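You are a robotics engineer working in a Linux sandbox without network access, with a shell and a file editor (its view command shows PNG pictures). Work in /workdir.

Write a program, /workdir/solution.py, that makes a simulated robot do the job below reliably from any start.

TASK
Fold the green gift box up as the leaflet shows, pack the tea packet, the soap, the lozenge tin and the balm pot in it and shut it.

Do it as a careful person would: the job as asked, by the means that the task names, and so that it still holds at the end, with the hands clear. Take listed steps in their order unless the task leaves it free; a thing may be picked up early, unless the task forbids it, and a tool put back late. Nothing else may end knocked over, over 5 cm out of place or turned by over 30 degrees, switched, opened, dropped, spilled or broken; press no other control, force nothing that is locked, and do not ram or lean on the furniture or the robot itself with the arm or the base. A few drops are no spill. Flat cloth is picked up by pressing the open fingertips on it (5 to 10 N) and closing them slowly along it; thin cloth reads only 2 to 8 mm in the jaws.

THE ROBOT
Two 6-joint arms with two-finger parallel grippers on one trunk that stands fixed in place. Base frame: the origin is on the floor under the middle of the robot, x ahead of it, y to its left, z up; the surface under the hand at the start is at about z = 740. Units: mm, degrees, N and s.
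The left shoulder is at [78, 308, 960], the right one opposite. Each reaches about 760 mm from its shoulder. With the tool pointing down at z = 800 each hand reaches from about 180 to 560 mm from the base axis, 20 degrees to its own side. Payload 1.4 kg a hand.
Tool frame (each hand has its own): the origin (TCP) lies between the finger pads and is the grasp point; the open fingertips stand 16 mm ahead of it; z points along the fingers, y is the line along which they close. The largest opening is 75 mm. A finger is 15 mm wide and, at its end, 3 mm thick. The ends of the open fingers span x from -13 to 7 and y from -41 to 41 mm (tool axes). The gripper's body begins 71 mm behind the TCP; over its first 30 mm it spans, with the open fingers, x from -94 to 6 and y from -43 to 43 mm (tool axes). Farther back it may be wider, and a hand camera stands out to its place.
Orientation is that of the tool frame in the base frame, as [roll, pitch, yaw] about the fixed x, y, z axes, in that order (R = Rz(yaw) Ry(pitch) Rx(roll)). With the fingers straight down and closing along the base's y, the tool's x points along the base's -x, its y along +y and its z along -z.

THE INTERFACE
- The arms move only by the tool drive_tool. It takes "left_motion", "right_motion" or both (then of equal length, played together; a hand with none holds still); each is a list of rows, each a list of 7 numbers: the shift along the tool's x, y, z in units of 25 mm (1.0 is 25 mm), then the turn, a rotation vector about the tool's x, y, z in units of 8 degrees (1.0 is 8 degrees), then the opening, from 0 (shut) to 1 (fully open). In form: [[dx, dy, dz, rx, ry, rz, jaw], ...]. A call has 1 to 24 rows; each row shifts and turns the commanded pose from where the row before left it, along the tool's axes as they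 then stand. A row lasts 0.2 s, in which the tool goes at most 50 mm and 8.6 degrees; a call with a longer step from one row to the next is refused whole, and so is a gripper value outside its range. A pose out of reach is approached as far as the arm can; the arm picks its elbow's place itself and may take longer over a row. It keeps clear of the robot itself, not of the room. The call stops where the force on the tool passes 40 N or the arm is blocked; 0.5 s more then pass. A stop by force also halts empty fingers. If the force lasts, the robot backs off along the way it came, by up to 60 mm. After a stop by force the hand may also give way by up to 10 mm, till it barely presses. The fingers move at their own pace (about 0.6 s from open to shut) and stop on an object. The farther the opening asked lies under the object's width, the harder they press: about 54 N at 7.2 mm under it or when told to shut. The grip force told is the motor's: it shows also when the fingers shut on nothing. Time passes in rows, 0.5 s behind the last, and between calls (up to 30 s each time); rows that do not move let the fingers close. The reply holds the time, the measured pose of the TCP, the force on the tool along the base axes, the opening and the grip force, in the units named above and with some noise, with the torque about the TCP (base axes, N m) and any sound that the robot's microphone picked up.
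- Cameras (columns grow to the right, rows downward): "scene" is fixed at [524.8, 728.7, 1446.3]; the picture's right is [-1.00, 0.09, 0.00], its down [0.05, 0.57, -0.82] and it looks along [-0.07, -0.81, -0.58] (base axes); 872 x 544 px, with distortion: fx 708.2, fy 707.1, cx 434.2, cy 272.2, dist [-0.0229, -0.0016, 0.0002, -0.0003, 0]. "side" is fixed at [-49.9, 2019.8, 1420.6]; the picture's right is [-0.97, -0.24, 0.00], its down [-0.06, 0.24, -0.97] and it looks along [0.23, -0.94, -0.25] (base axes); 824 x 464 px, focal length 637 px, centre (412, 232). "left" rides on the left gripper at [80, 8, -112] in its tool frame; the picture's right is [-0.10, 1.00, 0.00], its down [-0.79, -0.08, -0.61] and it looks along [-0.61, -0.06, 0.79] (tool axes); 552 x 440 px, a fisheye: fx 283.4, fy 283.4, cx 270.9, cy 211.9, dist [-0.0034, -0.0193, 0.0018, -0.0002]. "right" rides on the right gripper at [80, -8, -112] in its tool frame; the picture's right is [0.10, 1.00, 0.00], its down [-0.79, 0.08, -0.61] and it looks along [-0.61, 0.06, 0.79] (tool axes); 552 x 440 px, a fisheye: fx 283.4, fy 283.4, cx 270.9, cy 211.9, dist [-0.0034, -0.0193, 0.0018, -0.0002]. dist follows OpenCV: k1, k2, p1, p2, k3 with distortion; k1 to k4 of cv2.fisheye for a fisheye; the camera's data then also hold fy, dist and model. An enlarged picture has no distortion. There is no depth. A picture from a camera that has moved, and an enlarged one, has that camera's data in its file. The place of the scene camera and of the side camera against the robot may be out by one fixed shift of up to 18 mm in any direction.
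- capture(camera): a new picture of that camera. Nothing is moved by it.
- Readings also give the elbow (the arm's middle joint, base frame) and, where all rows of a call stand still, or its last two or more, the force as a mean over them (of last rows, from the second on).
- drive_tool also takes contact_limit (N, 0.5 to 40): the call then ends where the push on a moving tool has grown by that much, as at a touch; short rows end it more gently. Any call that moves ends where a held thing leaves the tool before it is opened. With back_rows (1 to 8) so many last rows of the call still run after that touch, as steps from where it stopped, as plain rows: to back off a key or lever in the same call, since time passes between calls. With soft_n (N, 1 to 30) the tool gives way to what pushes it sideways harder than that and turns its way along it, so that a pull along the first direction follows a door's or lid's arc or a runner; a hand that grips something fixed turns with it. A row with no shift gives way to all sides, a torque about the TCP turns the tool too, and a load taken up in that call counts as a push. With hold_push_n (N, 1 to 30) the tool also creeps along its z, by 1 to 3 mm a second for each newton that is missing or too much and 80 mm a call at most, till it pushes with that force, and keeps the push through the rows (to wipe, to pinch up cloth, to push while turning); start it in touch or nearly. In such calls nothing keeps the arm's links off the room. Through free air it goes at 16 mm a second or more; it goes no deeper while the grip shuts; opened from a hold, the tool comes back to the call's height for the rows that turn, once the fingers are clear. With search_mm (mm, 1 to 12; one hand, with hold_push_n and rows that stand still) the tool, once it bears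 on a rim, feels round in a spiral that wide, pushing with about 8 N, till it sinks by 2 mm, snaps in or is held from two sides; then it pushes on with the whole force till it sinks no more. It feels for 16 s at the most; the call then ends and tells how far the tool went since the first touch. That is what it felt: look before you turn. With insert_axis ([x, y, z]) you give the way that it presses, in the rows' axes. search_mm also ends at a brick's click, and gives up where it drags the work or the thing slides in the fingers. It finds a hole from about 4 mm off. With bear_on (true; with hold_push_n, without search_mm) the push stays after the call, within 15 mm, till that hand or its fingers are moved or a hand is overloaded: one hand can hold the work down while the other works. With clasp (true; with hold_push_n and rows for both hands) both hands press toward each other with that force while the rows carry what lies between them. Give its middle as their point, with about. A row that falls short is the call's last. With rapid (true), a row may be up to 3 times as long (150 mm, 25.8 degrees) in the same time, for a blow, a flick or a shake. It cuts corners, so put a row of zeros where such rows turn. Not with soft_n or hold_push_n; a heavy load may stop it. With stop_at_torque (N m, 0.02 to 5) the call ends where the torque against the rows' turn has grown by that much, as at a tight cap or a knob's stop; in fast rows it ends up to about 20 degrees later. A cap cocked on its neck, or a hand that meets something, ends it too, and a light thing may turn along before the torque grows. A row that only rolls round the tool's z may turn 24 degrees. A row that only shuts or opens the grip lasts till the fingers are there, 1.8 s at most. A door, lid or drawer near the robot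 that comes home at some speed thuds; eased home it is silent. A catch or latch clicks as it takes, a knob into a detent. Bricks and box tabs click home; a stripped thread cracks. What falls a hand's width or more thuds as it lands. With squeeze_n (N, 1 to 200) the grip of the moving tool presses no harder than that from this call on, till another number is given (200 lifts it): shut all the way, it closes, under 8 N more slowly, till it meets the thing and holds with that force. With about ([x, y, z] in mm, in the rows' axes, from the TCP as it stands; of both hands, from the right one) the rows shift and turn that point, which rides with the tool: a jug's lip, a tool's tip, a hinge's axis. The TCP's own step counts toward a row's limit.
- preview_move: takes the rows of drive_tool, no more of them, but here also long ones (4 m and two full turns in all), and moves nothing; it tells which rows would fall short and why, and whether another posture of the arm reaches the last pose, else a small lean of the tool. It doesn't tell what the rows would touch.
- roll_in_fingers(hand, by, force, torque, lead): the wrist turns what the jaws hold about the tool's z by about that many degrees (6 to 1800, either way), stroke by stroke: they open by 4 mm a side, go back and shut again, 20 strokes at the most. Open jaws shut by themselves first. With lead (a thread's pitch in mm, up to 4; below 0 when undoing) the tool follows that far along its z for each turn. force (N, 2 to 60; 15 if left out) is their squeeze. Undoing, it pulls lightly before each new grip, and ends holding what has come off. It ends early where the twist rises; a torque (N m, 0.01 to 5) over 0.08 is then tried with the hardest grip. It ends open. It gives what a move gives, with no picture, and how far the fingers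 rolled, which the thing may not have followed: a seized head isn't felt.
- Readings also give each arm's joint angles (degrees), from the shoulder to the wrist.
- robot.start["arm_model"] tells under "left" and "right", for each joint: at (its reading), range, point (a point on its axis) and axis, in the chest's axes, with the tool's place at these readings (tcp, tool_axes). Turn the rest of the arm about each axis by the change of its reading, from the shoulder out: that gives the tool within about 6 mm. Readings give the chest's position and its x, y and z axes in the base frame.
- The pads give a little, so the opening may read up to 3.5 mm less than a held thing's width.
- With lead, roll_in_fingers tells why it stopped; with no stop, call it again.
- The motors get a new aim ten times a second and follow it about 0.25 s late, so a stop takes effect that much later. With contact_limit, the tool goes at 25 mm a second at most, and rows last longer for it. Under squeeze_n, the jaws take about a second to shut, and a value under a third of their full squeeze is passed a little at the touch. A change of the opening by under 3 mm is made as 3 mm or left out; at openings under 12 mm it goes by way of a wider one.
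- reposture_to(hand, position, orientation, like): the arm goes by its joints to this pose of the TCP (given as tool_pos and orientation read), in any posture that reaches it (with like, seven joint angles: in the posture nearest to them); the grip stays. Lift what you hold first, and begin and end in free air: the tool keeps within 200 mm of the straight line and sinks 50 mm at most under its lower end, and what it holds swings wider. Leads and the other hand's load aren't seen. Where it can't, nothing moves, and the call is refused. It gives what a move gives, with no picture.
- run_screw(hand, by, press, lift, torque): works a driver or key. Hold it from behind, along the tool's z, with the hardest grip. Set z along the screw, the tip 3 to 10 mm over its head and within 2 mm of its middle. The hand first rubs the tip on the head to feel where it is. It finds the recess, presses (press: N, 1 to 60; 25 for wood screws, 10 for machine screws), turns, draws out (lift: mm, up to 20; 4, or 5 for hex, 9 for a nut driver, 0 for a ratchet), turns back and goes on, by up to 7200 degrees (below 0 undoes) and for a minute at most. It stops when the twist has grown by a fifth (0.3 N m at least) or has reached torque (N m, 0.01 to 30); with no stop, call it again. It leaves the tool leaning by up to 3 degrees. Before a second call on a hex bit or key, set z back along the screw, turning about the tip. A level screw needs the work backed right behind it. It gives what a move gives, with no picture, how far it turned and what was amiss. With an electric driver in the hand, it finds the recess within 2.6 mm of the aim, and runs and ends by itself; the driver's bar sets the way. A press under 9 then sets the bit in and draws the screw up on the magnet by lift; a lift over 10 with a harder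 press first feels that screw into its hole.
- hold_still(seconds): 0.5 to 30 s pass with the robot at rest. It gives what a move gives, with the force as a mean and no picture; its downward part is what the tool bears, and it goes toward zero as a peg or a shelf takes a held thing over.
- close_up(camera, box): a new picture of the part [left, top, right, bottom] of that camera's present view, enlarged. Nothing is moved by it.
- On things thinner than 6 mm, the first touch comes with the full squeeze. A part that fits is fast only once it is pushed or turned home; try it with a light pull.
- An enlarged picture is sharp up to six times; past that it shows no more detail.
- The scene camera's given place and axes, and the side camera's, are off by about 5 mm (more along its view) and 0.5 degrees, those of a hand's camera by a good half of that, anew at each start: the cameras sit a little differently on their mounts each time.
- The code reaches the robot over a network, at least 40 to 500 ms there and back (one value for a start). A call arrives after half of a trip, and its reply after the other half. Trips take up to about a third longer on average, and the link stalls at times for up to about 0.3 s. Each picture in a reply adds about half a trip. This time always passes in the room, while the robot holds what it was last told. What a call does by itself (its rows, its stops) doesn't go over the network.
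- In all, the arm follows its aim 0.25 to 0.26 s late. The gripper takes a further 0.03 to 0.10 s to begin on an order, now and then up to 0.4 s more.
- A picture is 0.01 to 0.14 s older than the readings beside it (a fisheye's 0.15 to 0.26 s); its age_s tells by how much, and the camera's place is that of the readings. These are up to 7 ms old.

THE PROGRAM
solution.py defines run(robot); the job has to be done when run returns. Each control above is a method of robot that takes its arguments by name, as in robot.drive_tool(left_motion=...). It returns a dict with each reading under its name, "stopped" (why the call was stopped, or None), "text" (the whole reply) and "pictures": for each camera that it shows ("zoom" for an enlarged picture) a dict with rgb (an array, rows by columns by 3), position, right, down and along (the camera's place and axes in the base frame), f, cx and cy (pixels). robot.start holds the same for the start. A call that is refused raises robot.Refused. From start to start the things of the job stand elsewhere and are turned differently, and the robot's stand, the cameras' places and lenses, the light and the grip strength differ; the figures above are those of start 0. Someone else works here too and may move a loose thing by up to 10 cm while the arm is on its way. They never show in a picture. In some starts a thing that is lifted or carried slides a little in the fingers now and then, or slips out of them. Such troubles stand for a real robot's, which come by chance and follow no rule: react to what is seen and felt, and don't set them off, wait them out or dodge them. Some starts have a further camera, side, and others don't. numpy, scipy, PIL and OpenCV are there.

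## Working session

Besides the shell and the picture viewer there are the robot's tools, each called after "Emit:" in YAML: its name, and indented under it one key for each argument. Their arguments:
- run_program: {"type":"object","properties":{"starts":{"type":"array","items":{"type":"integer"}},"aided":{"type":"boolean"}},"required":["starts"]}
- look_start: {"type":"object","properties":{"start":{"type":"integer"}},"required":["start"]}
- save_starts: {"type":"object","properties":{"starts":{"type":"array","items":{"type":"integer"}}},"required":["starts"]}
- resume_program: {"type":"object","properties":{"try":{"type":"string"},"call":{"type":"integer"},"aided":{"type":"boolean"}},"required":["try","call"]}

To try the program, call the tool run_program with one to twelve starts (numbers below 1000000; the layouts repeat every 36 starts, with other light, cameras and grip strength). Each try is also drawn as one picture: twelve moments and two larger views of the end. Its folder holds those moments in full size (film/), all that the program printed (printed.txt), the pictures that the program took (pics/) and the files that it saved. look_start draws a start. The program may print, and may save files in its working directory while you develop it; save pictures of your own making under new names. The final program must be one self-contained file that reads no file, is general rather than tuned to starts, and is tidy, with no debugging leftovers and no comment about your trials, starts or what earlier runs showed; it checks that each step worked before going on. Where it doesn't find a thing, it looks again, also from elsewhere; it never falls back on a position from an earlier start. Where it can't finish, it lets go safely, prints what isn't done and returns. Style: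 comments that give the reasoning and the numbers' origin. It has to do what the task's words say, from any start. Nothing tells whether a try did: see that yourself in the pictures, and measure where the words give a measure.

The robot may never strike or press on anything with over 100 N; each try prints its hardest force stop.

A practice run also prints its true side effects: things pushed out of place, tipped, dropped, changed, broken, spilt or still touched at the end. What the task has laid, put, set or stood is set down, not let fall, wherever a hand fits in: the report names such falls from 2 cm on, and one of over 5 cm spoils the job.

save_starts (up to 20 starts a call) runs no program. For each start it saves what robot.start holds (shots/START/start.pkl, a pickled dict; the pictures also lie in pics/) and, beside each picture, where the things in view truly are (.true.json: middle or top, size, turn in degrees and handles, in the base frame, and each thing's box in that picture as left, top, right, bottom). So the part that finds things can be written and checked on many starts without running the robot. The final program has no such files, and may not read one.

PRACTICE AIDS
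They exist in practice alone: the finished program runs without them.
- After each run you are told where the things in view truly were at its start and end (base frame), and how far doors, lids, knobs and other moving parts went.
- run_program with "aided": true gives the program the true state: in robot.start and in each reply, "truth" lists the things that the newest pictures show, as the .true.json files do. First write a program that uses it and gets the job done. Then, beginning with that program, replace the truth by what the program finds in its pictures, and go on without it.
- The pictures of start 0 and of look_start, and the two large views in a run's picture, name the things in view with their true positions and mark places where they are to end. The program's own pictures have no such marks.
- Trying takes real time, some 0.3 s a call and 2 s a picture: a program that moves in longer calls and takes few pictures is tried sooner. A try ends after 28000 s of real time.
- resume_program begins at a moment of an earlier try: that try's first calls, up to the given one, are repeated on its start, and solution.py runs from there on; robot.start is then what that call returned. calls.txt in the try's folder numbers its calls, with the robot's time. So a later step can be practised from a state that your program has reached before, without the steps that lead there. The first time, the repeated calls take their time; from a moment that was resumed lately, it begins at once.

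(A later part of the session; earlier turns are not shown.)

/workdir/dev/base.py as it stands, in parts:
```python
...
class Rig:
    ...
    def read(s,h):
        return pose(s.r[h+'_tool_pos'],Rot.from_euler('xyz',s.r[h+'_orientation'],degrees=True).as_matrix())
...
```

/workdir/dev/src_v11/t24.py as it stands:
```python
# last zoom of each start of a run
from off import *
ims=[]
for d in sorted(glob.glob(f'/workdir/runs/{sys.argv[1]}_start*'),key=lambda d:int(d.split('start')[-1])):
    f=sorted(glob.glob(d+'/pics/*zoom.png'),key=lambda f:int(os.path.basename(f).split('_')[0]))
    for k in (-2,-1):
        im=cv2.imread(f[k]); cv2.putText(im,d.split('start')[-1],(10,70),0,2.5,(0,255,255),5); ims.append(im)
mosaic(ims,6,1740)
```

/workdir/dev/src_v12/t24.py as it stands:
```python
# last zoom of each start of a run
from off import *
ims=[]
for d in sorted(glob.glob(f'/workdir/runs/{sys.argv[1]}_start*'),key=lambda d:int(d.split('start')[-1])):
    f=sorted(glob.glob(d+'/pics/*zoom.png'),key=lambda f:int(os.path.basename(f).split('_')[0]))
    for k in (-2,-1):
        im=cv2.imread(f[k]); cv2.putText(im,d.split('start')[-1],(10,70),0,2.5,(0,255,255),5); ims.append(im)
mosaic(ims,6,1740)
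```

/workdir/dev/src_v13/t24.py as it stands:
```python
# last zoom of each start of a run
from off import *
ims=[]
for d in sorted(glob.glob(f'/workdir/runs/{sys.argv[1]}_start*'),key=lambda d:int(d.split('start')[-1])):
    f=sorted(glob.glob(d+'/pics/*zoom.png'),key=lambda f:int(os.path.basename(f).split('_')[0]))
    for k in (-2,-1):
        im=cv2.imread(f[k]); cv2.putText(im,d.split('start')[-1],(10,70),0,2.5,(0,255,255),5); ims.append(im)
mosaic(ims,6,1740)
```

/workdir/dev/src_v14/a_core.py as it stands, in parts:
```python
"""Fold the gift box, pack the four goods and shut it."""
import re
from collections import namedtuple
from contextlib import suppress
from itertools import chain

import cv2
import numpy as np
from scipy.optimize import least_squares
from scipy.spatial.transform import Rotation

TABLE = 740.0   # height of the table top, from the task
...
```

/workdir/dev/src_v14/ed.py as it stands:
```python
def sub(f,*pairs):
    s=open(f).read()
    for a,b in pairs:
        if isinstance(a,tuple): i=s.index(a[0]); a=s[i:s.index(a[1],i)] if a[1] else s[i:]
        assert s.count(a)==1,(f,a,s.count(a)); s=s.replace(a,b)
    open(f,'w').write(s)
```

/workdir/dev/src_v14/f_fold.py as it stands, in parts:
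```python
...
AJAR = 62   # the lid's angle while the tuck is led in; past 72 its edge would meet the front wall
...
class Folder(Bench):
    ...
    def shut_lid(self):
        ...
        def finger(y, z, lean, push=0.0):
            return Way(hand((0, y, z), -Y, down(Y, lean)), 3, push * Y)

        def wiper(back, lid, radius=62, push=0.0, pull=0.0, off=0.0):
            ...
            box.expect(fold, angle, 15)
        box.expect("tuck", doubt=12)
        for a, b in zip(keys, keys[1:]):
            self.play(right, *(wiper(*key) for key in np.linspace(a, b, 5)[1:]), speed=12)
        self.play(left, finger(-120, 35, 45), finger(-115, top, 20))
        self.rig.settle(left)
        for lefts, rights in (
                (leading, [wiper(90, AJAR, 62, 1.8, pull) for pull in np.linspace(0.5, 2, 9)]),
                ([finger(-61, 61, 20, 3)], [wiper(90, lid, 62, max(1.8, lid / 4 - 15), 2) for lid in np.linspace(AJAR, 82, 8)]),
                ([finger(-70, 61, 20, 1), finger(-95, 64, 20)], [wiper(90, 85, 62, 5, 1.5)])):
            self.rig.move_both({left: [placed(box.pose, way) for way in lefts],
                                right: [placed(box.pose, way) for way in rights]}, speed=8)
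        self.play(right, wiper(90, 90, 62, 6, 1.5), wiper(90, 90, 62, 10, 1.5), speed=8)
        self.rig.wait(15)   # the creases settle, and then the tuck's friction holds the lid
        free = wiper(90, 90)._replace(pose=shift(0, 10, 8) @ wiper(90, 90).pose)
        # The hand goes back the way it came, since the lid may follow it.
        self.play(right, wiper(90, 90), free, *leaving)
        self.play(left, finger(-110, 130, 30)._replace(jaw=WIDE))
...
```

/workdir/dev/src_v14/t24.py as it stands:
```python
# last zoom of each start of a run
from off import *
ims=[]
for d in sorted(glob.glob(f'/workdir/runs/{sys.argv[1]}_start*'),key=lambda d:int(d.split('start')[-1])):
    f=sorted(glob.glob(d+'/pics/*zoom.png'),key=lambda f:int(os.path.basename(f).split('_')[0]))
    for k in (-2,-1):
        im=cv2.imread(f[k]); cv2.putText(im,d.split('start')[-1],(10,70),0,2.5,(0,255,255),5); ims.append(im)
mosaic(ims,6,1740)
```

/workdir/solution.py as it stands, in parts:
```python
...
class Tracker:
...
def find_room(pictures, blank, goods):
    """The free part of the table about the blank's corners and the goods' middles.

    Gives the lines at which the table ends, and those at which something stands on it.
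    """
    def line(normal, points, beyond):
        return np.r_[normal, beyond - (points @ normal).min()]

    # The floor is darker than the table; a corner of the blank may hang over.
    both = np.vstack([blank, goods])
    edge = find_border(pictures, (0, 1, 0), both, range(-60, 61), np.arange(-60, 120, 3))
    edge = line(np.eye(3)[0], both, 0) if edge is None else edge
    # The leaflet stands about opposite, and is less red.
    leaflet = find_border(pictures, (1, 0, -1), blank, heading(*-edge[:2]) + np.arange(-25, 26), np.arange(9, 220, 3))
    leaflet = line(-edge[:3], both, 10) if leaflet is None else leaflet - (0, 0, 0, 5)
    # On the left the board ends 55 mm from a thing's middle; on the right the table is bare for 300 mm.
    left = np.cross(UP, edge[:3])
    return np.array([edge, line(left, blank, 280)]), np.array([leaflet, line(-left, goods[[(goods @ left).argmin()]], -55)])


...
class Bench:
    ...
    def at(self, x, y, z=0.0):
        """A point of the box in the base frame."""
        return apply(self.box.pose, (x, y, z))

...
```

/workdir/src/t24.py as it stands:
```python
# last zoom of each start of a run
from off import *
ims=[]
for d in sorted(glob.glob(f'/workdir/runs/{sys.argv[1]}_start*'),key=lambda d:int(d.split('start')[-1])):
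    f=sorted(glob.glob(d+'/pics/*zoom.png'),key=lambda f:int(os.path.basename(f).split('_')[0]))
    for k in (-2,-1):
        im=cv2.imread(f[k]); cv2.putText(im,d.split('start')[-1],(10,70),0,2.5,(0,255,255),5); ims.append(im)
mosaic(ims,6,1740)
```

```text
truly, at the end (base frame, mm): green gift box middle [426.0, -151.0, 741.0], turned -172.0 degrees; tea packet middle [404.0, -187.0, 752.0], turned -172.0 degrees; green gift box inside top [427.0, -152.0, 742.0], turned -172.0 degrees; soap middle [460.0, -122.0, 752.0], turned -171.0 degrees; lozenge tin middle [387.0, -130.0, 751.0], turned 8.0 degrees; balm pot middle [470.0, -179.0, 752.0], turned -122.0 degrees; green gift box right back ear middle [378.0, -230.0, 766.0], turned to 92.9 degrees (shut 90.0, open 0.0); green gift box back wall middle [438.0, -227.0, 766.0], turned to 87.9 degrees (shut 90.0, open 0.0); green gift box right lid wing middle [348.0, -166.0, 769.0], turned to 97.1 degrees (shut 90.0, open 0.0); green gift box right side middle [341.0, -163.0, 766.0], turned to 89.6 degrees (shut 90.0, open 0.0); goods board middle [439.0, 128.0, 744.0], turned -94.0 degrees; green gift box lid middle [427.0, -157.0, 788.0], turned to 93.8 degrees (shut 90.0, open 0.0); green gift box left back ear middle [496.0, -213.0, 765.0], turned to 92.9 degrees (shut 90.0, open 0.0); green gift box right front ear middle [359.0, -87.0, 766.0], turned to 89.6 degrees (shut 90.0, open 0.0); green gift box left lid wing middle [506.0, -143.0, 769.0], turned to 97.1 degrees (shut 90.0, open 0.0); green gift box wall top middle [416.0, -79.0, 790.0], turned to 82.7 degrees (shut 90.0, open 0.0)
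truly, parts that move: green gift box right front ear turns from 90 (shut) to 0 (open) degrees: -0 at the start, -10.8 to 158.9 on the way, 89.6 at the end; green gift box right side turns from 90 (shut) to 0 (open) degrees: 0 at the start, 0 to 141.1 on the way, 89.6 at the end; green gift box front wall turns from 90 (shut) to 0 (open) degrees: -0 at the start, -0.1 to 90.6 on the way, 89.5 at the end; green gift box wall top turns from 90 (shut) to 0 (open) degrees: -0 at the start, -0 to 97.4 on the way, 82.7 at the end; green gift box inner wall turns from 90 (shut) to 0 (open) degrees: -0 at the start, -0.1 to 108.7 on the way, 96.4 at the end; green gift box right back ear turns from 90 (shut) to 0 (open) degrees: 0 at the start, -10.8 to 160.9 on the way, 92.9 at the end; green gift box left front ear turns from 90 (shut) to 0 (open) degrees: -0 at the start, -13.2 to 161.6 on the way, 89.6 at the end; green gift box back wall turns from 90 (shut) to 0 (open) degrees: -0 at the start, -0.3 to 90.6 on the way, 87.9 at the end
The box is folded, packed and shut.

start 206: the program ran to its end; ended at 1081 s after 715 calls; force stops 0; side effects: none; picture: runs/088_start206/film.png
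truly, at the start (base frame, mm): green gift box middle [526.0, -240.0, 741.0], turned -157.0 degrees; tea packet middle [447.0, 52.0, 758.0], turned -84.0 degrees; green gift box inside top [526.0, -242.0, 742.0], turned -157.0 degrees; soap middle [441.0, 148.0, 758.0], turned -84.0 degrees; lozenge tin middle [525.0, 154.0, 757.0], turned -84.0 degrees; balm pot middle [531.0, 58.0, 757.0], turned -86.0 degrees; green gift box right front ear middle [384.0, -189.0, 741.0], turned to -0.0 degrees (shut 90.0, open 0.0); green gift box wall top middle [477.0, -123.0, 741.0], turned to -0.0 degrees (shut 90.0, open 0.0); green gift box right side middle [424.0, -283.0, 741.0], turned to 0.0 degrees (shut 90.0, open 0.0); green gift box front wall middle [487.0, -148.0, 741.0], turned to -0.0 degrees (shut 90.0, open 0.0); green gift box inner wall middle [466.0, -98.0, 741.0], turned to -0.0 degrees (shut 90.0, open 0.0); goods board middle [486.0, 103.0, 744.0], turned -86.0 degrees; green gift box right back ear middle [462.0, -374.0, 741.0], turned to 0.0 degrees (shut 90.0, open 0.0); green gift box left front ear middle [588.0, -103.0, 741.0], turned to -0.0 degrees (shut 90.0, open 0.0); green gift box back wall middle [564.0, -332.0, 741.0], turned to -0.0 degrees (shut 90.0, open 0.0); green gift box left side middle [628.0, -197.0, 741.0], turned to 0.0 degrees (shut 90.0, open 0.0)
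truly, at the end (base frame, mm): green gift box middle [413.0, -105.0, 741.0], turned -176.0 degrees; tea packet middle [389.0, -139.0, 752.0], turned -176.0 degrees; green gift box inside top [413.0, -106.0, 742.0], turned -176.0 degrees; soap middle [450.0, -79.0, 752.0], turned 4.0 degrees; lozenge tin middle [374.0, -82.0, 751.0], turned 4.0 degrees; balm pot middle [452.0, -137.0, 752.0], turned -123.0 degrees; green gift box right back ear middle [358.0, -182.0, 765.0], turned to 89.5 degrees (shut 90.0, open 0.0); green gift box back wall middle [418.0, -181.0, 766.0], turned to 87.6 degrees (shut 90.0, open 0.0); green gift box left back ear middle [477.0, -174.0, 765.0], turned to 89.6 degrees (shut 90.0, open 0.0); green gift box right lid wing middle [333.0, -114.0, 768.0], turned to 96.1 degrees (shut 90.0, open 0.0); green gift box right side middle [326.0, -111.0, 766.0], turned to 89.9 degrees (shut 90.0, open 0.0); green gift box lid middle [413.0, -111.0, 787.0], turned to 94.9 degrees (shut 90.0, open 0.0); goods board middle [486.0, 102.0, 744.0], turned -86.0 degrees; green gift box left lid wing middle [493.0, -103.0, 768.0], turned to 95.2 degrees (shut 90.0, open 0.0); green gift box left side middle [499.0, -99.0, 766.0], turned to 89.6 degrees (shut 90.0, open 0.0); green gift box right front ear middle [351.0, -36.0, 765.0], turned to 89.6 degrees (shut 90.0, open 0.0)
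truly, parts that move: green gift box right front ear turns from 90 (shut) to 0 (open) degrees: -0 at the start, -7.5 to 159.5 on the way, 89.6 at the end; green gift box wall top turns from 90 (shut) to 0 (open) degrees: -0 at the start, -0 to 94 on the way, 83.5 at the end; green gift box right side turns from 90 (shut) to 0 (open) degrees: 0 at the start, 0 to 139.5 on the way, 89.9 at the end; green gift box front wall turns from 90 (shut) to 0 (open) degrees: -0 at the start, -0.1 to 103.4 on the way, 89.5 at the end; green gift box inner wall turns from 90 (shut) to 0 (open) degrees: -0 at the start, -0 to 108.3 on the way, 95.7 at the end; green gift box right back ear turns from 90 (shut) to 0 (open) degrees: 0 at the start, -7.5 to 160 on the way, 89.5 at the end; green gift box left front ear turns from 90 (shut) to 0 (open) degrees: -0 at the start, -6.1 to 161.8 on the way, 89.6 at the end; green gift box back wall turns from 90 (shut) to 0 (open) degrees: -0 at the start, -0.4 to 90.5 on the way, 87.6 at the end
The box is folded, packed and shut.

start 207: the program ran to its end; ended at 1065 s after 649 calls; force stops 0; side effects: none; picture: runs/088_start207/film.png
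truly, at the start (base frame, mm): green gift box middle [513.0, -237.0, 741.0], turned -175.0 degrees; tea packet middle [424.0, 63.0, 758.0], turned -85.0 degrees; green gift box inside top [514.0, -239.0, 742.0], turned -175.0 degrees; soap middle [420.0, 159.0, 758.0], turned -85.0 degrees; lozenge tin middle [504.0, 163.0, 757.0], turned -85.0 degrees; balm pot middle [508.0, 67.0, 757.0], turned -87.0 degrees; goods board middle [464.0, 113.0, 744.0], turned -87.0 degrees; green gift box right front ear middle [395.0, -145.0, 741.0], turned to -0.0 degrees (shut 90.0, open 0.0); green gift box right side middle [403.0, -247.0, 741.0], turned to 0.0 degrees (shut 90.0, open 0.0); yellow t-shirt middle [663.0, 223.0, 774.0], its own corners (two of the hem, then the upper outer ends) [[603.0, 217.0, 742.0], [660.0, 226.0, 741.0], [702.0, 132.0, 741.0], [616.0, 291.0, 741.0]], the middle of its top edge [747.0, 213.0, 742.0], 19% lying open; green gift box front wall middle [505.0, -138.0, 741.0], turned to -0.0 degrees (shut 90.0, open 0.0); green gift box wall top middle [503.0, -111.0, 741.0], turned to -0.0 degrees (shut 90.0, open 0.0); green gift box inner wall middle [501.0, -84.0, 741.0], turned to -0.0 degrees (shut 90.0, open 0.0); green gift box right back ear middle [412.0, -346.0, 741.0], turned to 0.0 degrees (shut 90.0, open 0.0); green gift box back wall middle [522.0, -337.0, 741.0], turned to -0.0 degrees (shut 90.0, open 0.0); green gift box right lid wing middle [429.0, -444.0, 741.0], turned to 0.0 degrees (shut 90.0, open 0.0)
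truly, at the end (base frame, mm): green gift box middle [397.0, -102.0, 741.0], turned 173.0 degrees; tea packet middle [367.0, -132.0, 752.0], turned 173.0 degrees; green gift box inside top [397.0, -104.0, 742.0], turned 173.0 degrees; soap middle [439.0, -85.0, 752.0], turned -8.0 degrees; lozenge tin middle [368.0, -74.0, 751.0], turned -7.0 degrees; balm pot middle [432.0, -142.0, 752.0], turned -134.0 degrees; green gift box right back ear middle [329.0, -168.0, 765.0], turned to 89.5 degrees (shut 90.0, open 0.0); green gift box back wall middle [388.0, -178.0, 766.0], turned to 87.7 degrees (shut 90.0, open 0.0); green gift box left back ear middle [448.0, -181.0, 766.0], turned to 90.6 degrees (shut 90.0, open 0.0); goods board middle [464.0, 113.0, 744.0], turned -87.0 degrees; green gift box lid middle [396.0, -109.0, 787.0], turned to 94.6 degrees (shut 90.0, open 0.0); green gift box right lid wing middle [317.0, -97.0, 768.0], turned to 95.7 degrees (shut 90.0, open 0.0); green gift box right side middle [311.0, -92.0, 766.0], turned to 89.8 degrees (shut 90.0, open 0.0); green gift box left lid wing middle [476.0, -116.0, 768.0], turned to 95.9 degrees (shut 90.0, open 0.0); green gift box left side middle [483.0, -113.0, 766.0], turned to 89.6 degrees (shut 90.0, open 0.0); yellow t-shirt middle [663.0, 223.0, 774.0], its own corners (two of the hem, then the upper outer ends) [[603.0, 217.0, 742.0], [660.0, 226.0, 741.0], [702.0, 132.0, 741.0], [616.0, 291.0, 741.0]], the middle of its top edge [747.0, 213.0, 742.0], 19% lying open
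truly, parts that move: green gift box right front ear turns from 90 (shut) to 0 (open) degrees: -0 at the start, -13 to 159.7 on the way, 89.6 at the end; green gift box right side turns from 90 (shut) to 0 (open) degrees: 0 at the start, 0 to 142.2 on the way, 89.8 at the end; green gift box front wall turns from 90 (shut) to 0 (open) degrees: -0 at the start, -0.3 to 101.1 on the way, 89.5 at the end; green gift box wall top turns from 90 (shut) to 0 (open) degrees: -0 at the start, -0 to 91.4 on the way, 80.6 at the end; green gift box inner wall turns from 90 (shut) to 0 (open) degrees: -0 at the start, -0.1 to 109 on the way, 99.1 at the end; green gift box right back ear turns from 90 (shut) to 0 (open) degrees: 0 at the start, -13 to 157.4 on the way, 89.5 at the end; green gift box back wall turns from 90 (shut) to 0 (open) degrees: -0 at the start, -0.3 to 90.5 on the way, 87.7 at the end; green gift box right lid wing turns from 90 (shut) to 0 (open) degrees: 0 at the start, 0 to 172 on the way, 95.7 at the end
The box is folded, packed and shut.

start 208: the program ran to its end; ended at 1064 s after 693 calls; force stops 1, the hardest at 40 N; side effects: none; picture: runs/088_start208/film.png
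truly, at the start (base frame, mm): green gift box middle [457.0, -244.0, 741.0], turned 179.0 degrees; tea packet middle [484.0, 14.0, 758.0], turned -86.0 degrees; green gift box inside top [457.0, -245.0, 742.0], turned 179.0 degrees; soap middle [480.0, 110.0, 758.0], turned -86.0 degrees; lozenge tin middle [564.0, 113.0, 757.0], turned -86.0 degrees; balm pot middle [568.0, 17.0, 757.0], turned -88.0 degrees; green gift box right front ear middle [348.0, -141.0, 741.0], turned to -0.0 degrees (shut 90.0, open 0.0); green gift box right side middle [346.0, -242.0, 741.0], turned to 0.0 degrees (shut 90.0, open 0.0); green gift box front wall middle [458.0, -144.0, 741.0], turned to -0.0 degrees (shut 90.0, open 0.0); green gift box wall top middle [459.0, -117.0, 741.0], turned to -0.0 degrees (shut 90.0, open 0.0); green gift box inner wall middle [459.0, -90.0, 741.0], turned to -0.0 degrees (shut 90.0, open 0.0); green gift box right back ear middle [345.0, -342.0, 741.0], turned to 0.0 degrees (shut 90.0, open 0.0); green gift box back wall middle [455.0, -344.0, 741.0], turned to -0.0 degrees (shut 90.0, open 0.0); green gift box left front ear middle [569.0, -144.0, 741.0], turned to -0.0 degrees (shut 90.0, open 0.0); green gift box left side middle [567.0, -246.0, 741.0], turned to 0.0 degrees (shut 90.0, open 0.0); goods board middle [524.0, 63.0, 744.0], turned -88.0 degrees
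truly, at the end (base frame, mm): green gift box middle [423.0, -151.0, 741.0], turned -166.0 degrees; tea packet middle [405.0, -190.0, 752.0], turned -166.0 degrees; green gift box inside top [424.0, -153.0, 742.0], turned -166.0 degrees; soap middle [457.0, -120.0, 752.0], turned 15.0 degrees; lozenge tin middle [381.0, -136.0, 751.0], turned 14.0 degrees; balm pot middle [472.0, -175.0, 752.0], turned -48.0 degrees; green gift box right back ear middle [383.0, -236.0, 765.0], turned to 90.8 degrees (shut 90.0, open 0.0); green gift box back wall middle [442.0, -226.0, 766.0], turned to 87.8 degrees (shut 90.0, open 0.0); green gift box right lid wing middle [346.0, -175.0, 768.0], turned to 96.0 degrees (shut 90.0, open 0.0); green gift box right side middle [340.0, -173.0, 766.0], turned to 90.2 degrees (shut 90.0, open 0.0); green gift box lid middle [425.0, -157.0, 787.0], turned to 94.8 degrees (shut 90.0, open 0.0); green gift box left back ear middle [499.0, -207.0, 765.0], turned to 91.2 degrees (shut 90.0, open 0.0); green gift box right front ear middle [350.0, -95.0, 765.0], turned to 89.6 degrees (shut 90.0, open 0.0); green gift box wall top middle [405.0, -81.0, 790.0], turned to 84.1 degrees (shut 90.0, open 0.0); green gift box left lid wing middle [502.0, -135.0, 768.0], turned to 96.2 degrees (shut 90.0, open 0.0); green gift box lid flap middle [407.0, -88.0, 763.0], turned to 85.0 degrees (shut 90.0, open 0.0)
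truly, parts that move: green gift box right front ear turns from 90 (shut) to 0 (open) degrees: -0 at the start, -19.8 to 160.2 on the way, 89.6 at the end; green gift box right side turns from 90 (shut) to 0 (open) degrees: 0 at the start, 0 to 144.4 on the way, 90.2 at the end; green gift box front wall turns from 90 (shut) to 0 (open) degrees: -0 at the start, -0.1 to 90.6 on the way, 89.4 at the end; green gift box wall top turns from 90 (shut) to 0 (open) degrees: -0 at the start, -0 to 103.7 on the way, 84.1 at the end; green gift box inner wall turns from 90 (shut) to 0 (open) degrees: -0 at the start, -0.1 to 108.2 on the way, 95 at the end; green gift box right back ear turns from 90 (shut) to 0 (open) degrees: 0 at the start, -19.7 to 159.7 on the way, 90.8 at the end; green gift box back wall turns from 90 (shut) to 0 (open) degrees: -0 at the start, -0.4 to 90.5 on the way, 87.8 at the end; green gift box left front ear turns from 90 (shut) to 0 (open) degrees: -0 at the start, -18.8 to 159.2 on the way, 89.6 at the end
Trying again: stopped in row 10 (right hand): the force on the tool passed its limit at 40 N (the readings are from after the stop); the commanded pose is now the measured one
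The box is folded, packed and shut.

start 209: the program ran to its end; ended at 1241 s after 662 calls; force stops 1, the hardest at 40 N; side effects: none; picture: runs/088_start209/film.png
truly, at the start (base frame, mm): green gift box middle [424.0, -239.0, 741.0], turned -174.0 degrees; tea packet middle [441.0, 32.0, 758.0], turned -73.0 degrees; green gift box inside top [424.0, -240.0, 742.0], turned -174.0 degrees; soap middle [416.0, 125.0, 758.0], turned -73.0 degrees; lozenge tin middle [497.0, 147.0, 757.0], turned -73.0 degrees; balm pot middle [523.0, 54.0, 757.0], turned -75.0 degrees; green gift box right front ear middle [303.0, -149.0, 741.0], turned to -0.0 degrees (shut 90.0, open 0.0); green gift box front wall middle [413.0, -139.0, 741.0], turned to -0.0 degrees (shut 90.0, open 0.0); green gift box wall top middle [410.0, -112.0, 741.0], turned to -0.0 degrees (shut 90.0, open 0.0); green gift box right side middle [314.0, -251.0, 741.0], turned to 0.0 degrees (shut 90.0, open 0.0); green gift box inner wall middle [407.0, -86.0, 741.0], turned to -0.0 degrees (shut 90.0, open 0.0); green gift box left front ear middle [523.0, -125.0, 741.0], turned to -0.0 degrees (shut 90.0, open 0.0); green gift box right back ear middle [325.0, -349.0, 741.0], turned to 0.0 degrees (shut 90.0, open 0.0); green gift box back wall middle [435.0, -338.0, 741.0], turned to -0.0 degrees (shut 90.0, open 0.0); green gift box left side middle [534.0, -226.0, 741.0], turned to 0.0 degrees (shut 90.0, open 0.0); green gift box left back ear middle [545.0, -325.0, 741.0], turned to 0.0 degrees (shut 90.0, open 0.0)
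truly, at the end (base frame, mm): green gift box middle [412.0, -143.0, 741.0], turned -173.0 degrees; green gift box inside top [413.0, -145.0, 742.0], turned -173.0 degrees; soap middle [450.0, -115.0, 752.0], turned -174.0 degrees; lozenge tin middle [372.0, -121.0, 751.0], turned 6.0 degrees; green gift box right back ear middle [361.0, -222.0, 766.0], turned to 91.2 degrees (shut 90.0, open 0.0); green gift box back wall middle [421.0, -219.0, 766.0], turned to 87.7 degrees (shut 90.0, open 0.0); green gift box right lid wing middle [333.0, -156.0, 769.0], turned to 97.2 degrees (shut 90.0, open 0.0); green gift box right side middle [326.0, -153.0, 766.0], turned to 89.6 degrees (shut 90.0, open 0.0); green gift box left back ear middle [480.0, -208.0, 766.0], turned to 90.7 degrees (shut 90.0, open 0.0); green gift box lid middle [413.0, -149.0, 788.0], turned to 93.7 degrees (shut 90.0, open 0.0); goods board middle [469.0, 89.0, 744.0], turned -75.0 degrees; green gift box left lid wing middle [492.0, -138.0, 769.0], turned to 97.0 degrees (shut 90.0, open 0.0); green gift box left side middle [498.0, -133.0, 766.0], turned to 89.5 degrees (shut 90.0, open 0.0); green gift box wall top middle [404.0, -71.0, 790.0], turned to 82.7 degrees (shut 90.0, open 0.0); green gift box lid flap middle [405.0, -78.0, 766.0], turned to 86.1 degrees (shut 90.0, open 0.0); green gift box inner wall middle [404.0, -74.0, 767.0], turned to 96.4 degrees (shut 90.0, open 0.0)
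truly, parts that move: green gift box right front ear turns from 90 (shut) to 0 (open) degrees: -0 at the start, -19.1 to 161.9 on the way, 89.6 at the end; green gift box front wall turns from 90 (shut) to 0 (open) degrees: -0 at the start, -0.1 to 103.3 on the way, 89.5 at the end; green gift box wall top turns from 90 (shut) to 0 (open) degrees: -0 at the start, -0 to 98.1 on the way, 82.7 at the end; green gift box right side turns from 90 (shut) to 0 (open) degrees: 0 at the start, 0 to 144.2 on the way, 89.6 at the end; green gift box inner wall turns from 90 (shut) to 0 (open) degrees: -0 at the start, -0 to 108.6 on the way, 96.4 at the end; green gift box left front ear turns from 90 (shut) to 0 (open) degrees: -0 at the start, -21.5 to 159.5 on the way, 89.6 at the end; green gift box right back ear turns from 90 (shut) to 0 (open) degrees: 0 at the start, -19.1 to 159.1 on the way, 91.2 at the end; green gift box back wall turns from 90 (shut) to 0 (open) degrees: -0 at the start, -0.4 to 90.6 on the way, 87.7 at the end
Trying again: stopped in row 5 (right hand): the force on the tool passed its limit at 40 N (the readings are from after the stop); the commanded pose is now the measured one
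The box is folded, packed and shut.

start 210: the program ran to its end; ended at 1093 s after 734 calls; force stops 1, the hardest at 41 N; side effects: none; picture: runs/088_start210/film.png
truly, at the start (base frame, mm): green gift box middle [431.0, -247.0, 741.0], turned -165.0 degrees; tea packet middle [436.0, 3.0, 758.0], turned -93.0 degrees; green gift box inside top [432.0, -249.0, 742.0], turned -165.0 degrees; soap middle [444.0, 98.0, 758.0], turned -93.0 degrees; lozenge tin middle [528.0, 91.0, 757.0], turned -93.0 degrees; balm pot middle [519.0, -4.0, 757.0], turned -95.0 degrees; green gift box right front ear middle [298.0, -178.0, 741.0], turned to -0.0 degrees (shut 90.0, open 0.0); green gift box right side middle [325.0, -277.0, 741.0], turned to 0.0 degrees (shut 90.0, open 0.0); green gift box front wall middle [405.0, -151.0, 741.0], turned to -0.0 degrees (shut 90.0, open 0.0); green gift box wall top middle [398.0, -125.0, 741.0], turned to -0.0 degrees (shut 90.0, open 0.0); green gift box inner wall middle [390.0, -99.0, 741.0], turned to -0.0 degrees (shut 90.0, open 0.0); green gift box right back ear middle [351.0, -372.0, 741.0], turned to 0.0 degrees (shut 90.0, open 0.0); green gift box back wall middle [458.0, -344.0, 741.0], turned to -0.0 degrees (shut 90.0, open 0.0); green gift box left front ear middle [511.0, -119.0, 741.0], turned to -0.0 degrees (shut 90.0, open 0.0); green gift box left side middle [538.0, -218.0, 741.0], turned to 0.0 degrees (shut 90.0, open 0.0); green gift box left back ear middle [564.0, -314.0, 741.0], turned to 0.0 degrees (shut 90.0, open 0.0)
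truly, at the end (base frame, mm): green gift box middle [390.0, -164.0, 741.0], turned -172.0 degrees; tea packet middle [367.0, -202.0, 752.0], turned -172.0 degrees; green gift box inside top [390.0, -166.0, 742.0], turned -172.0 degrees; soap middle [422.0, -139.0, 752.0], turned -172.0 degrees; lozenge tin middle [351.0, -143.0, 751.0], turned 7.0 degrees; balm pot middle [431.0, -193.0, 752.0], turned -126.0 degrees; green gift box right back ear middle [341.0, -245.0, 765.0], turned to 90.0 degrees (shut 90.0, open 0.0); green gift box back wall middle [400.0, -240.0, 766.0], turned to 87.7 degrees (shut 90.0, open 0.0); green gift box right lid wing middle [311.0, -179.0, 769.0], turned to 96.7 degrees (shut 90.0, open 0.0); green gift box right side middle [304.0, -177.0, 766.0], turned to 89.8 degrees (shut 90.0, open 0.0); green gift box lid middle [390.0, -171.0, 788.0], turned to 93.9 degrees (shut 90.0, open 0.0); green gift box left back ear middle [459.0, -228.0, 766.0], turned to 91.1 degrees (shut 90.0, open 0.0); green gift box left lid wing middle [470.0, -157.0, 769.0], turned to 96.0 degrees (shut 90.0, open 0.0); green gift box right front ear middle [323.0, -100.0, 765.0], turned to 89.6 degrees (shut 90.0, open 0.0); green gift box wall top middle [379.0, -92.0, 790.0], turned to 84.2 degrees (shut 90.0, open 0.0); green gift box left side middle [475.0, -152.0, 766.0], turned to 89.6 degrees (shut 90.0, open 0.0)
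truly, parts that move: green gift box right front ear turns from 90 (shut) to 0 (open) degrees: -0 at the start, -10.3 to 161.3 on the way, 89.6 at the end; green gift box right side turns from 90 (shut) to 0 (open) degrees: 0 at the start, 0 to 140.8 on the way, 89.8 at the end; green gift box front wall turns from 90 (shut) to 0 (open) degrees: -0 at the start, -0.1 to 90.5 on the way, 89.4 at the end; green gift box wall top turns from 90 (shut) to 0 (open) degrees: -0 at the start, -0 to 103.7 on the way, 84.2 at the end; green gift box inner wall turns from 90 (shut) to 0 (open) degrees: -0 at the start, -0.1 to 108.2 on the way, 94.9 at the end; green gift box right back ear turns from 90 (shut) to 0 (open) degrees: 0 at the start, -10.3 to 159.2 on the way, 90 at the end; green gift box back wall turns from 90 (shut) to 0 (open) degrees: -0 at the start, -0.5 to 90.5 on the way, 87.7 at the end; green gift box left front ear turns from 90 (shut) to 0 (open) degrees: -0 at the start, -11.3 to 161.1 on the way, 89.6 at the end
Trying again: stopped in row 3 (right hand): the force on the tool passed its limit at 41 N (the readings are from after the stop); the commanded pose is now the measured one
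The box is folded, packed and shut.

start 212: the program ran to its end; ended at 1155 s after 772 calls; force stops 0; side effects: none; picture: runs/088_start212/film.png
truly, at the start (base frame, mm): green gift box middle [309.0, -162.0, 741.0], turned 110.0 degrees; tea packet middle [485.0, 75.0, 758.0], turned -139.0 degrees; green gift box inside top [307.0, -163.0, 742.0], turned 110.0 degrees; soap middle [560.0, 135.0, 758.0], turned -139.0 degrees; lozenge tin middle [612.0, 69.0, 757.0], turned -139.0 degrees; balm pot middle [538.0, 9.0, 757.0], turned -141.0 degrees; green gift box right side middle [270.0, -58.0, 741.0], turned to 0.0 degrees (shut 90.0, open 0.0); green gift box front wall middle [403.0, -128.0, 741.0], turned to -0.0 degrees (shut 90.0, open 0.0); green gift box back wall middle [215.0, -197.0, 741.0], turned to -0.0 degrees (shut 90.0, open 0.0); green gift box right front ear middle [366.0, -23.0, 741.0], turned to -0.0 degrees (shut 90.0, open 0.0); green gift box wall top middle [428.0, -118.0, 741.0], turned to -0.0 degrees (shut 90.0, open 0.0); green gift box right back ear middle [177.0, -93.0, 741.0], turned to 0.0 degrees (shut 90.0, open 0.0); green gift box left side middle [347.0, -266.0, 741.0], turned to 0.0 degrees (shut 90.0, open 0.0); green gift box inner wall middle [453.0, -109.0, 741.0], turned to -0.0 degrees (shut 90.0, open 0.0); green gift box left front ear middle [443.0, -231.0, 741.0], turned to -0.0 degrees (shut 90.0, open 0.0); green gift box left back ear middle [254.0, -300.0, 741.0], turned to 0.0 degrees (shut 90.0, open 0.0)
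truly, at the end (base frame, mm): green gift box middle [317.0, -13.0, 741.0], turned -175.0 degrees; tea packet middle [296.0, -44.0, 752.0], turned 4.0 degrees; green gift box inside top [317.0, -14.0, 742.0], turned -175.0 degrees; soap middle [352.0, 14.0, 752.0], turned 5.0 degrees; lozenge tin middle [280.0, 20.0, 751.0], turned -176.0 degrees; balm pot middle [356.0, -43.0, 752.0], turned -161.0 degrees; leaflet middle [477.0, -427.0, 873.0], turned -148.0 degrees; green gift box wall top middle [311.0, 60.0, 790.0], turned to 84.1 degrees (shut 90.0, open 0.0); green gift box front wall middle [311.0, 63.0, 766.0], turned to 89.5 degrees (shut 90.0, open 0.0); green gift box inner wall middle [312.0, 57.0, 766.0], turned to 95.2 degrees (shut 90.0, open 0.0); green gift box right front ear middle [254.0, 55.0, 766.0], turned to 89.6 degrees (shut 90.0, open 0.0); green gift box left front ear middle [368.0, 64.0, 765.0], turned to 89.6 degrees (shut 90.0, open 0.0); green gift box lid flap middle [312.0, 53.0, 763.0], turned to 84.6 degrees (shut 90.0, open 0.0); green gift box right back ear middle [263.0, -90.0, 765.0], turned to 89.4 degrees (shut 90.0, open 0.0); green gift box back wall middle [323.0, -89.0, 766.0], turned to 87.6 degrees (shut 90.0, open 0.0); green gift box left back ear middle [382.0, -81.0, 765.0], turned to 89.4 degrees (shut 90.0, open 0.0)
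truly, parts that move: green gift box right side turns from 90 (shut) to 0 (open) degrees: 0 at the start, 0 to 150.4 on the way, 89.7 at the end; green gift box front wall turns from 90 (shut) to 0 (open) degrees: -0 at the start, -0.1 to 100 on the way, 89.5 at the end; green gift box back wall turns from 90 (shut) to 0 (open) degrees: -0 at the start, -0.6 to 90.6 on the way, 87.6 at the end; green gift box right front ear turns from 90 (shut) to 0 (open) degrees: -0 at the start, -28 to 161 on the way, 89.6 at the end; green gift box wall top turns from 90 (shut) to 0 (open) degrees: -0 at the start, -0 to 99.4 on the way, 84.1 at the end; green gift box right back ear turns from 90 (shut) to 0 (open) degrees: 0 at the start, -28.7 to 160.4 on the way, 89.4 at the end; green gift box left side turns from 90 (shut) to 0 (open) degrees: 0 at the start, 0 to 150.3 on the way, 89.9 at the end; green gift box inner wall turns from 90 (shut) to 0 (open) degrees: -0 at the start, -0 to 108.9 on the way, 95.2 at the end
The box is folded, packed and shut.
```

```bash
cd /workdir/src; python3 t24.py 088 | cut -c1-300
```

```text
(no output)
```

View /tmp/a.png

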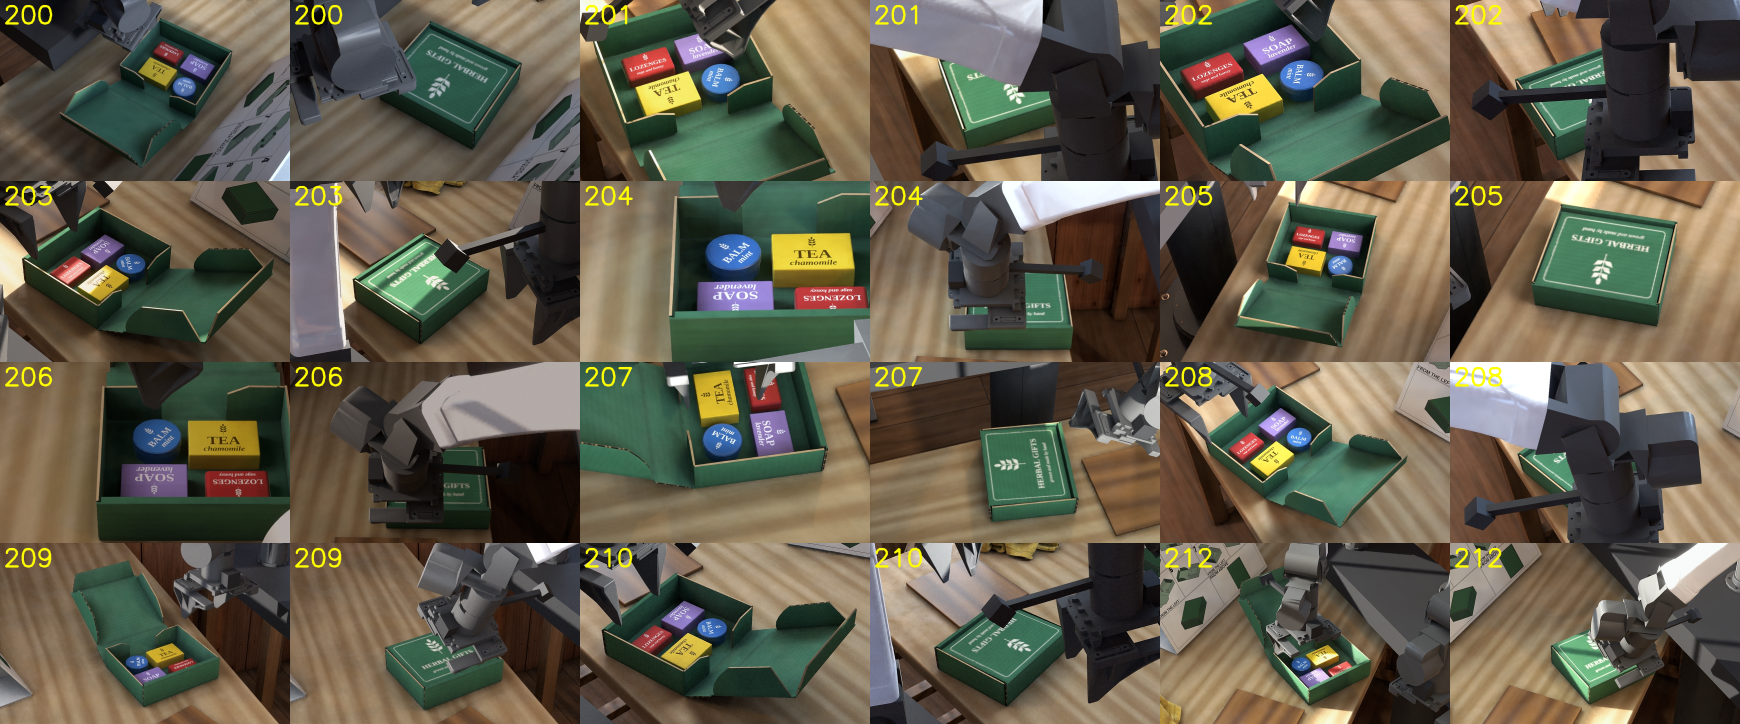

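```bash
cd /workdir/src; for s in 200 203 208 209 210; do echo "== $s"; grep -vE "^[0-9]+ [0-9.]+ s (drive_tool|capture|close_up|hold_still)$" ../runs/088_start$s/calls.txt | cut -c1-160 | head -5; done; for f in ../runs/0{76,81,85,86,87}*/log.txt; do grep -B1 -E '!! stopped in row .*force on' $f | grep -E "!!" | sed -E 's/^[0-9]+ //' | cut -c1-60; done | sort | uniq -c | sort -rn; grep -h -B8 " press_tabs" ../runs/087*/log.txt | grep -E "TAB|click" | cut -c1-110
```

```text
== 200
== 203
== 208
== 209
== 210
      1 roll_front !! stopped in row 7 (left hand): the force on th
      1 roll_front !! stopped in row 6 (right hand): the force on t
      1 pinch rs !! stopped in row 3 (right hand): the force on t
      1 pinch ls !! stopped in row 5 (right hand): the force on t
      1 pinch fro !! stopped in row 1 (right hand): the force on t
      1 crease_top !! stopped in row 3 (right hand): the force on t
470 carry 318,-149,141 | 317 -152 142 fro:90 top:79 inn:100 rs:89 ls:89 lfe:90 TAB -68.9 0.22
489  NOTE heard: click, click
470 press_tabs | 318 -153 142 top:83 inn:96 TAB -68.9 -0.23
405  NOTE heard: click, click
412 press_tabs | 395 -202 172 fro:89 top:83 inn:96 rs:89 ls:89 TAB -68.8 -0.16
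441 press_tabs | 437 -174 184 fro:90 top:83 inn:96 rs:89 ls:89 lfe:90 TAB -68.8 -0.16
377 roll_front | 437 -174 184  TAB -68.8 -0.16
479  NOTE heard: click, click
486 press_tabs | 440 -175 184 ls:92 TAB -68.8 -0.06
348  NOTE heard: click, click
355 press_tabs | 428 -175 184 fro:89 top:83 inn:96 rs:89 ls:89 lfe:90 TAB -68.9 -0.19
405  NOTE heard: click, click
412 press_tabs | 454 -157 185 fro:90 top:95 inn:84 rs:90 ls:90 lfe:90 TAB -68.8 -1.44
381  NOTE heard: click, click
388 press_tabs | 434 -170 184 fro:90 top:83 inn:96 rs:89 rfe:90 ls:91 TAB -68.9 -0.22
354  NOTE heard: click, click
361 press_tabs | 403 -182 175 fro:89 top:84 inn:95 ls:89 lfe:90 lbe:89 TAB -68.8 -0.34
554  NOTE heard: click, click
561 carry 335,-110,168 | 345 -113 168 fro:90 top:82 inn:97 rs:90 ls:89 TAB -68.9 -0.12
561 press_tabs | 345 -113 168  TAB -68.9 -0.14
471 carry 331,-252,170 | 342 -252 171 fro:90 top:81 inn:98 rs:89 ls:91 lfe:90 TAB -68.8 0.02
489  NOTE heard: click, click
471 press_tabs | 343 -253 171 top:84 inn:95 ls:90 TAB -68.9 -0.29
465  NOTE heard: click, click
472 carry 319,-154,138 | 317 -154 139 fro:90 top:83 inn:96 rs:89 ls:89 lfe:90 TAB -68.9 -0.21
472 press_tabs | 317 -155 139  TAB -68.9 -0.22
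437  NOTE heard: click, click
444 carry 312,-141,142 | 312 -146 143 fro:90 top:83 inn:96 rs:90 ls:89 lbe:91 TAB -68.9 -0.20
444 press_tabs | 312 -146 143  TAB -68.9 -0.21
```

```bash
cd /workdir/src; python3 - <<'E'
import glob,json,os,re,numpy as np
# a recovery shows as a view from 170 mm height by the right hand: list the camera heights round it
for s in (200,203,208,209,210):
    d=f'/workdir/runs/088_start{s}'; calls=[l.split() for l in open(d+'/calls.txt') if l[0].isdigit()]
    seq=''.join({'drive_tool':'.','capture':'c','close_up':'z','hold_still':'H'}[c[3]] for c in calls)
    seq=re.sub(r'\.+',lambda m:str(len(m[0])),seq).replace('cz','| ')
    print(s,seq[:900])
E
```

```text
200 c2c1| 3c1| 1c1c2c10| 1c8| 10| | 1c9| 2c8| 2c9H1| 2c6| 2c7| 1c9| 1c11| 1c7H1| 1c7| 2c8H2| 1c8H2| 1c9H2| 1c9| 2c10H2| 1c11| 1c11| 1c9| 1c11| 1c8| 1c9| 1c14| 1c9| 1c10H4H4H4H4H9| 1c10H4H4H4H4H4H3| 1c9| 1c10| 1c9| 1c8| 1c8| 6c20| 1c8| 5c37| 2c8| 1c9| 1c7| 1c8| 1c8H1| 1c9| 1c8| 1c8| 1c11| 1c5H1| 1c9| 1c9| 1c8| 1c7H1| 1| 2c5c8c| 1| 3c7c5c| 1| 3c8c10c| 1| 1c6c7c| 1c8| 8c19H3| 1
203 c2c1| 2| 2c1| 1c1c12| 1c6| 1c9| 1c9| 2c6H1| 2c10| 1c11| 1c12| 1c7H1| 2c10H2| 1c8H2| 1c6H2| 1c8H2| 1c10| 1c6| 1c10| 1c10H4H4H4H4H4H3| 1c9| 1c5| 1c7| 5c37| 2c8| 1c7| 1c11| 1c7H1| 1c9| 1c7| 1c8H1| 1c8| 1c12| 1c7H1| 1| 4c7| 1c1c2| 1c4c7c| 1| 4c7c11c| 2| 3c6c5c| 2| 3c6c11c| 1c8| 7c18H3| 1
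208 c2c1| 2| 2c1| 1c1c2c9| 1c9| 2c9| 1c7H1| 2c7| 2c13| 1c10| 1c8| 1c6H1| 2c7H2| 1c5| 2c7H2| 1c5H2| 1c9H2| 1c10| 1c9| 1c10| 1c8H4H4H4H4H4H3| 1c10| 1c10| 1c8| 6c33| 2c7| 1c8| 1c6| 1c9| 1c7H1| 1c10| 1c11| 1c7H1| 1c8| 1c7| 1c10| 1c7H1| 1c8| 1| 4c7c9c| 2| 4c6c7c| 1| 4c7c9c| 1| 2c7c11c| 2c9| 5c18H3| 1
209 c2c1| 2| 2c1| 1c1c2c10| 1c10| 1c9| 1c5H1| 2c10| 1c10| 1c9| 1c4H1| 2c9H2| 1c8H2| 1c10H2| 1c8H2| 1c6| 1c6| 1c7| 1c10| 1c11H4H4H4H4H4H3| 1c6| 1c9| 1c9| 1c6| 7c32| 2c7| 1c10| 1c9| 1c4H1| 1c6| 1c7| 1c7H1| 1c6| 1c7| 1c7H1| 1| 1c5c6c| 1| 4c6c18| 1c1c2| 4c7c7c| 2| 1c6c7c| 2| 2c5c5c| 1c10| 8c18H3| 1
210 c2c1| 2| 2c1| 1c1c11| 1c9| 1c7| 1c7| 1c9H1| 1c9| 1c9| 2c7| 1c4H1| 3c8H2| 1c7H2| | 1c8| 1c8H2| 1c8H2| 1c8| 2c10H2| 1c6| 1c10| 1c10| 1c9H8| 1c8H4H4H4H4H4H3| 1c5| 1c8| 1c10| 9c35| 2c5| 1c7| 1c10| 1c8| 1c7H1| 1c8| 1c9| 1c5H1| 1c8| 1c10| 1c11| 1c8H1| 1c9| 1| 3c5c8c| 1| 4c7c9c| 2| 4c5c9c| 2| 4c6c7c| 1c9| 5c19H3| 1
```

```bash
cd /workdir/src; python3 - <<'E'
from ed import sub
sub('a_core.py',('"""Fold the gift box, pack the four goods and shut it."""','''"""Fold the gift box, pack the four goods and shut it.

The order is the leaflet's: sides, ears, the double front wall with its tabs, the
lid's wings and tuck; then the goods go in, and the back wall and the lid come over.

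Card springs back by about half, so each flap is folded well past its angle and then
looked at. A model of the blank is fitted to its edges in the pictures, which gives
the box's place, every fold's angle and the soft arms' own errors. Before each step
the box is moved to where the hands can do it, and a step is repeated until it is
seen to have worked.
"""'''))
sub('d_goods.py',("""    return np.array([edge, line(left, blank, 280)]), np.array([leaflet, line(-left, goods[[(goods @ left).argmin()]], -55)])""",
"""    board = line(-left, goods[[(goods @ left).argmin()]], -55)
    return np.array([edge, line(left, blank, 280)]), np.array([leaflet, board])"""))
sub('f_fold.py',("""                ([finger(-61, 61, 20, 3)], [wiper(90, lid, 62, max(1.8, lid / 4 - 15), 2) for lid in np.linspace(AJAR, 82, 8)]),""",
"""                ([finger(-61, 61, 20, 3)],
                 [wiper(90, lid, 62, max(1.8, lid / 4 - 15), 2) for lid in np.linspace(AJAR, 82, 8)]),"""))
import glob
fs=sorted(glob.glob('[a-h]_*.py'))
for f in fs:
    t=open(f).read().strip('\n'); open(f,'w').write(t+('\n' if f==fs[-1] else '\n\n\n'))
E
./mkfinal; cp ../solution.py ../dev/final_v15.py; cp -r /workdir/src /workdir/dev/src_v15; diff ../dev/final_v14.py ../solution.py | grep -cE '^[<>]'
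python3 - <<'E'
import ast,re
src=open('/workdir/solution.py').read(); t=ast.parse(src)
names={n.name for n in ast.walk(t) if isinstance(n,(ast.FunctionDef,ast.ClassDef))}|{n.id for n in ast.walk(t) if isinstance(n,ast.Name) and isinstance(n.ctx,ast.Store)}|{n.attr for n in ast.walk(t) if isinstance(n,ast.Attribute) and isinstance(n.ctx,ast.Store)}
print('unused:',[n for n in names if len(re.findall(r'\b'+n+r'\b',src))<2])
print([l.strip() for l in src.split('\n') if re.search(r'open\(|truth|pickle|imwrite|print\(',l)])
E
```

```text
2066 ../solution.py
20
unused: []
['print("Trying again:", setback)', 'print(f"Stopped because {trouble}. Not done: {\'; \'.join(what for what, _ in steps[index:])}.")', 'print("The box is folded, packed and shut.")']
```

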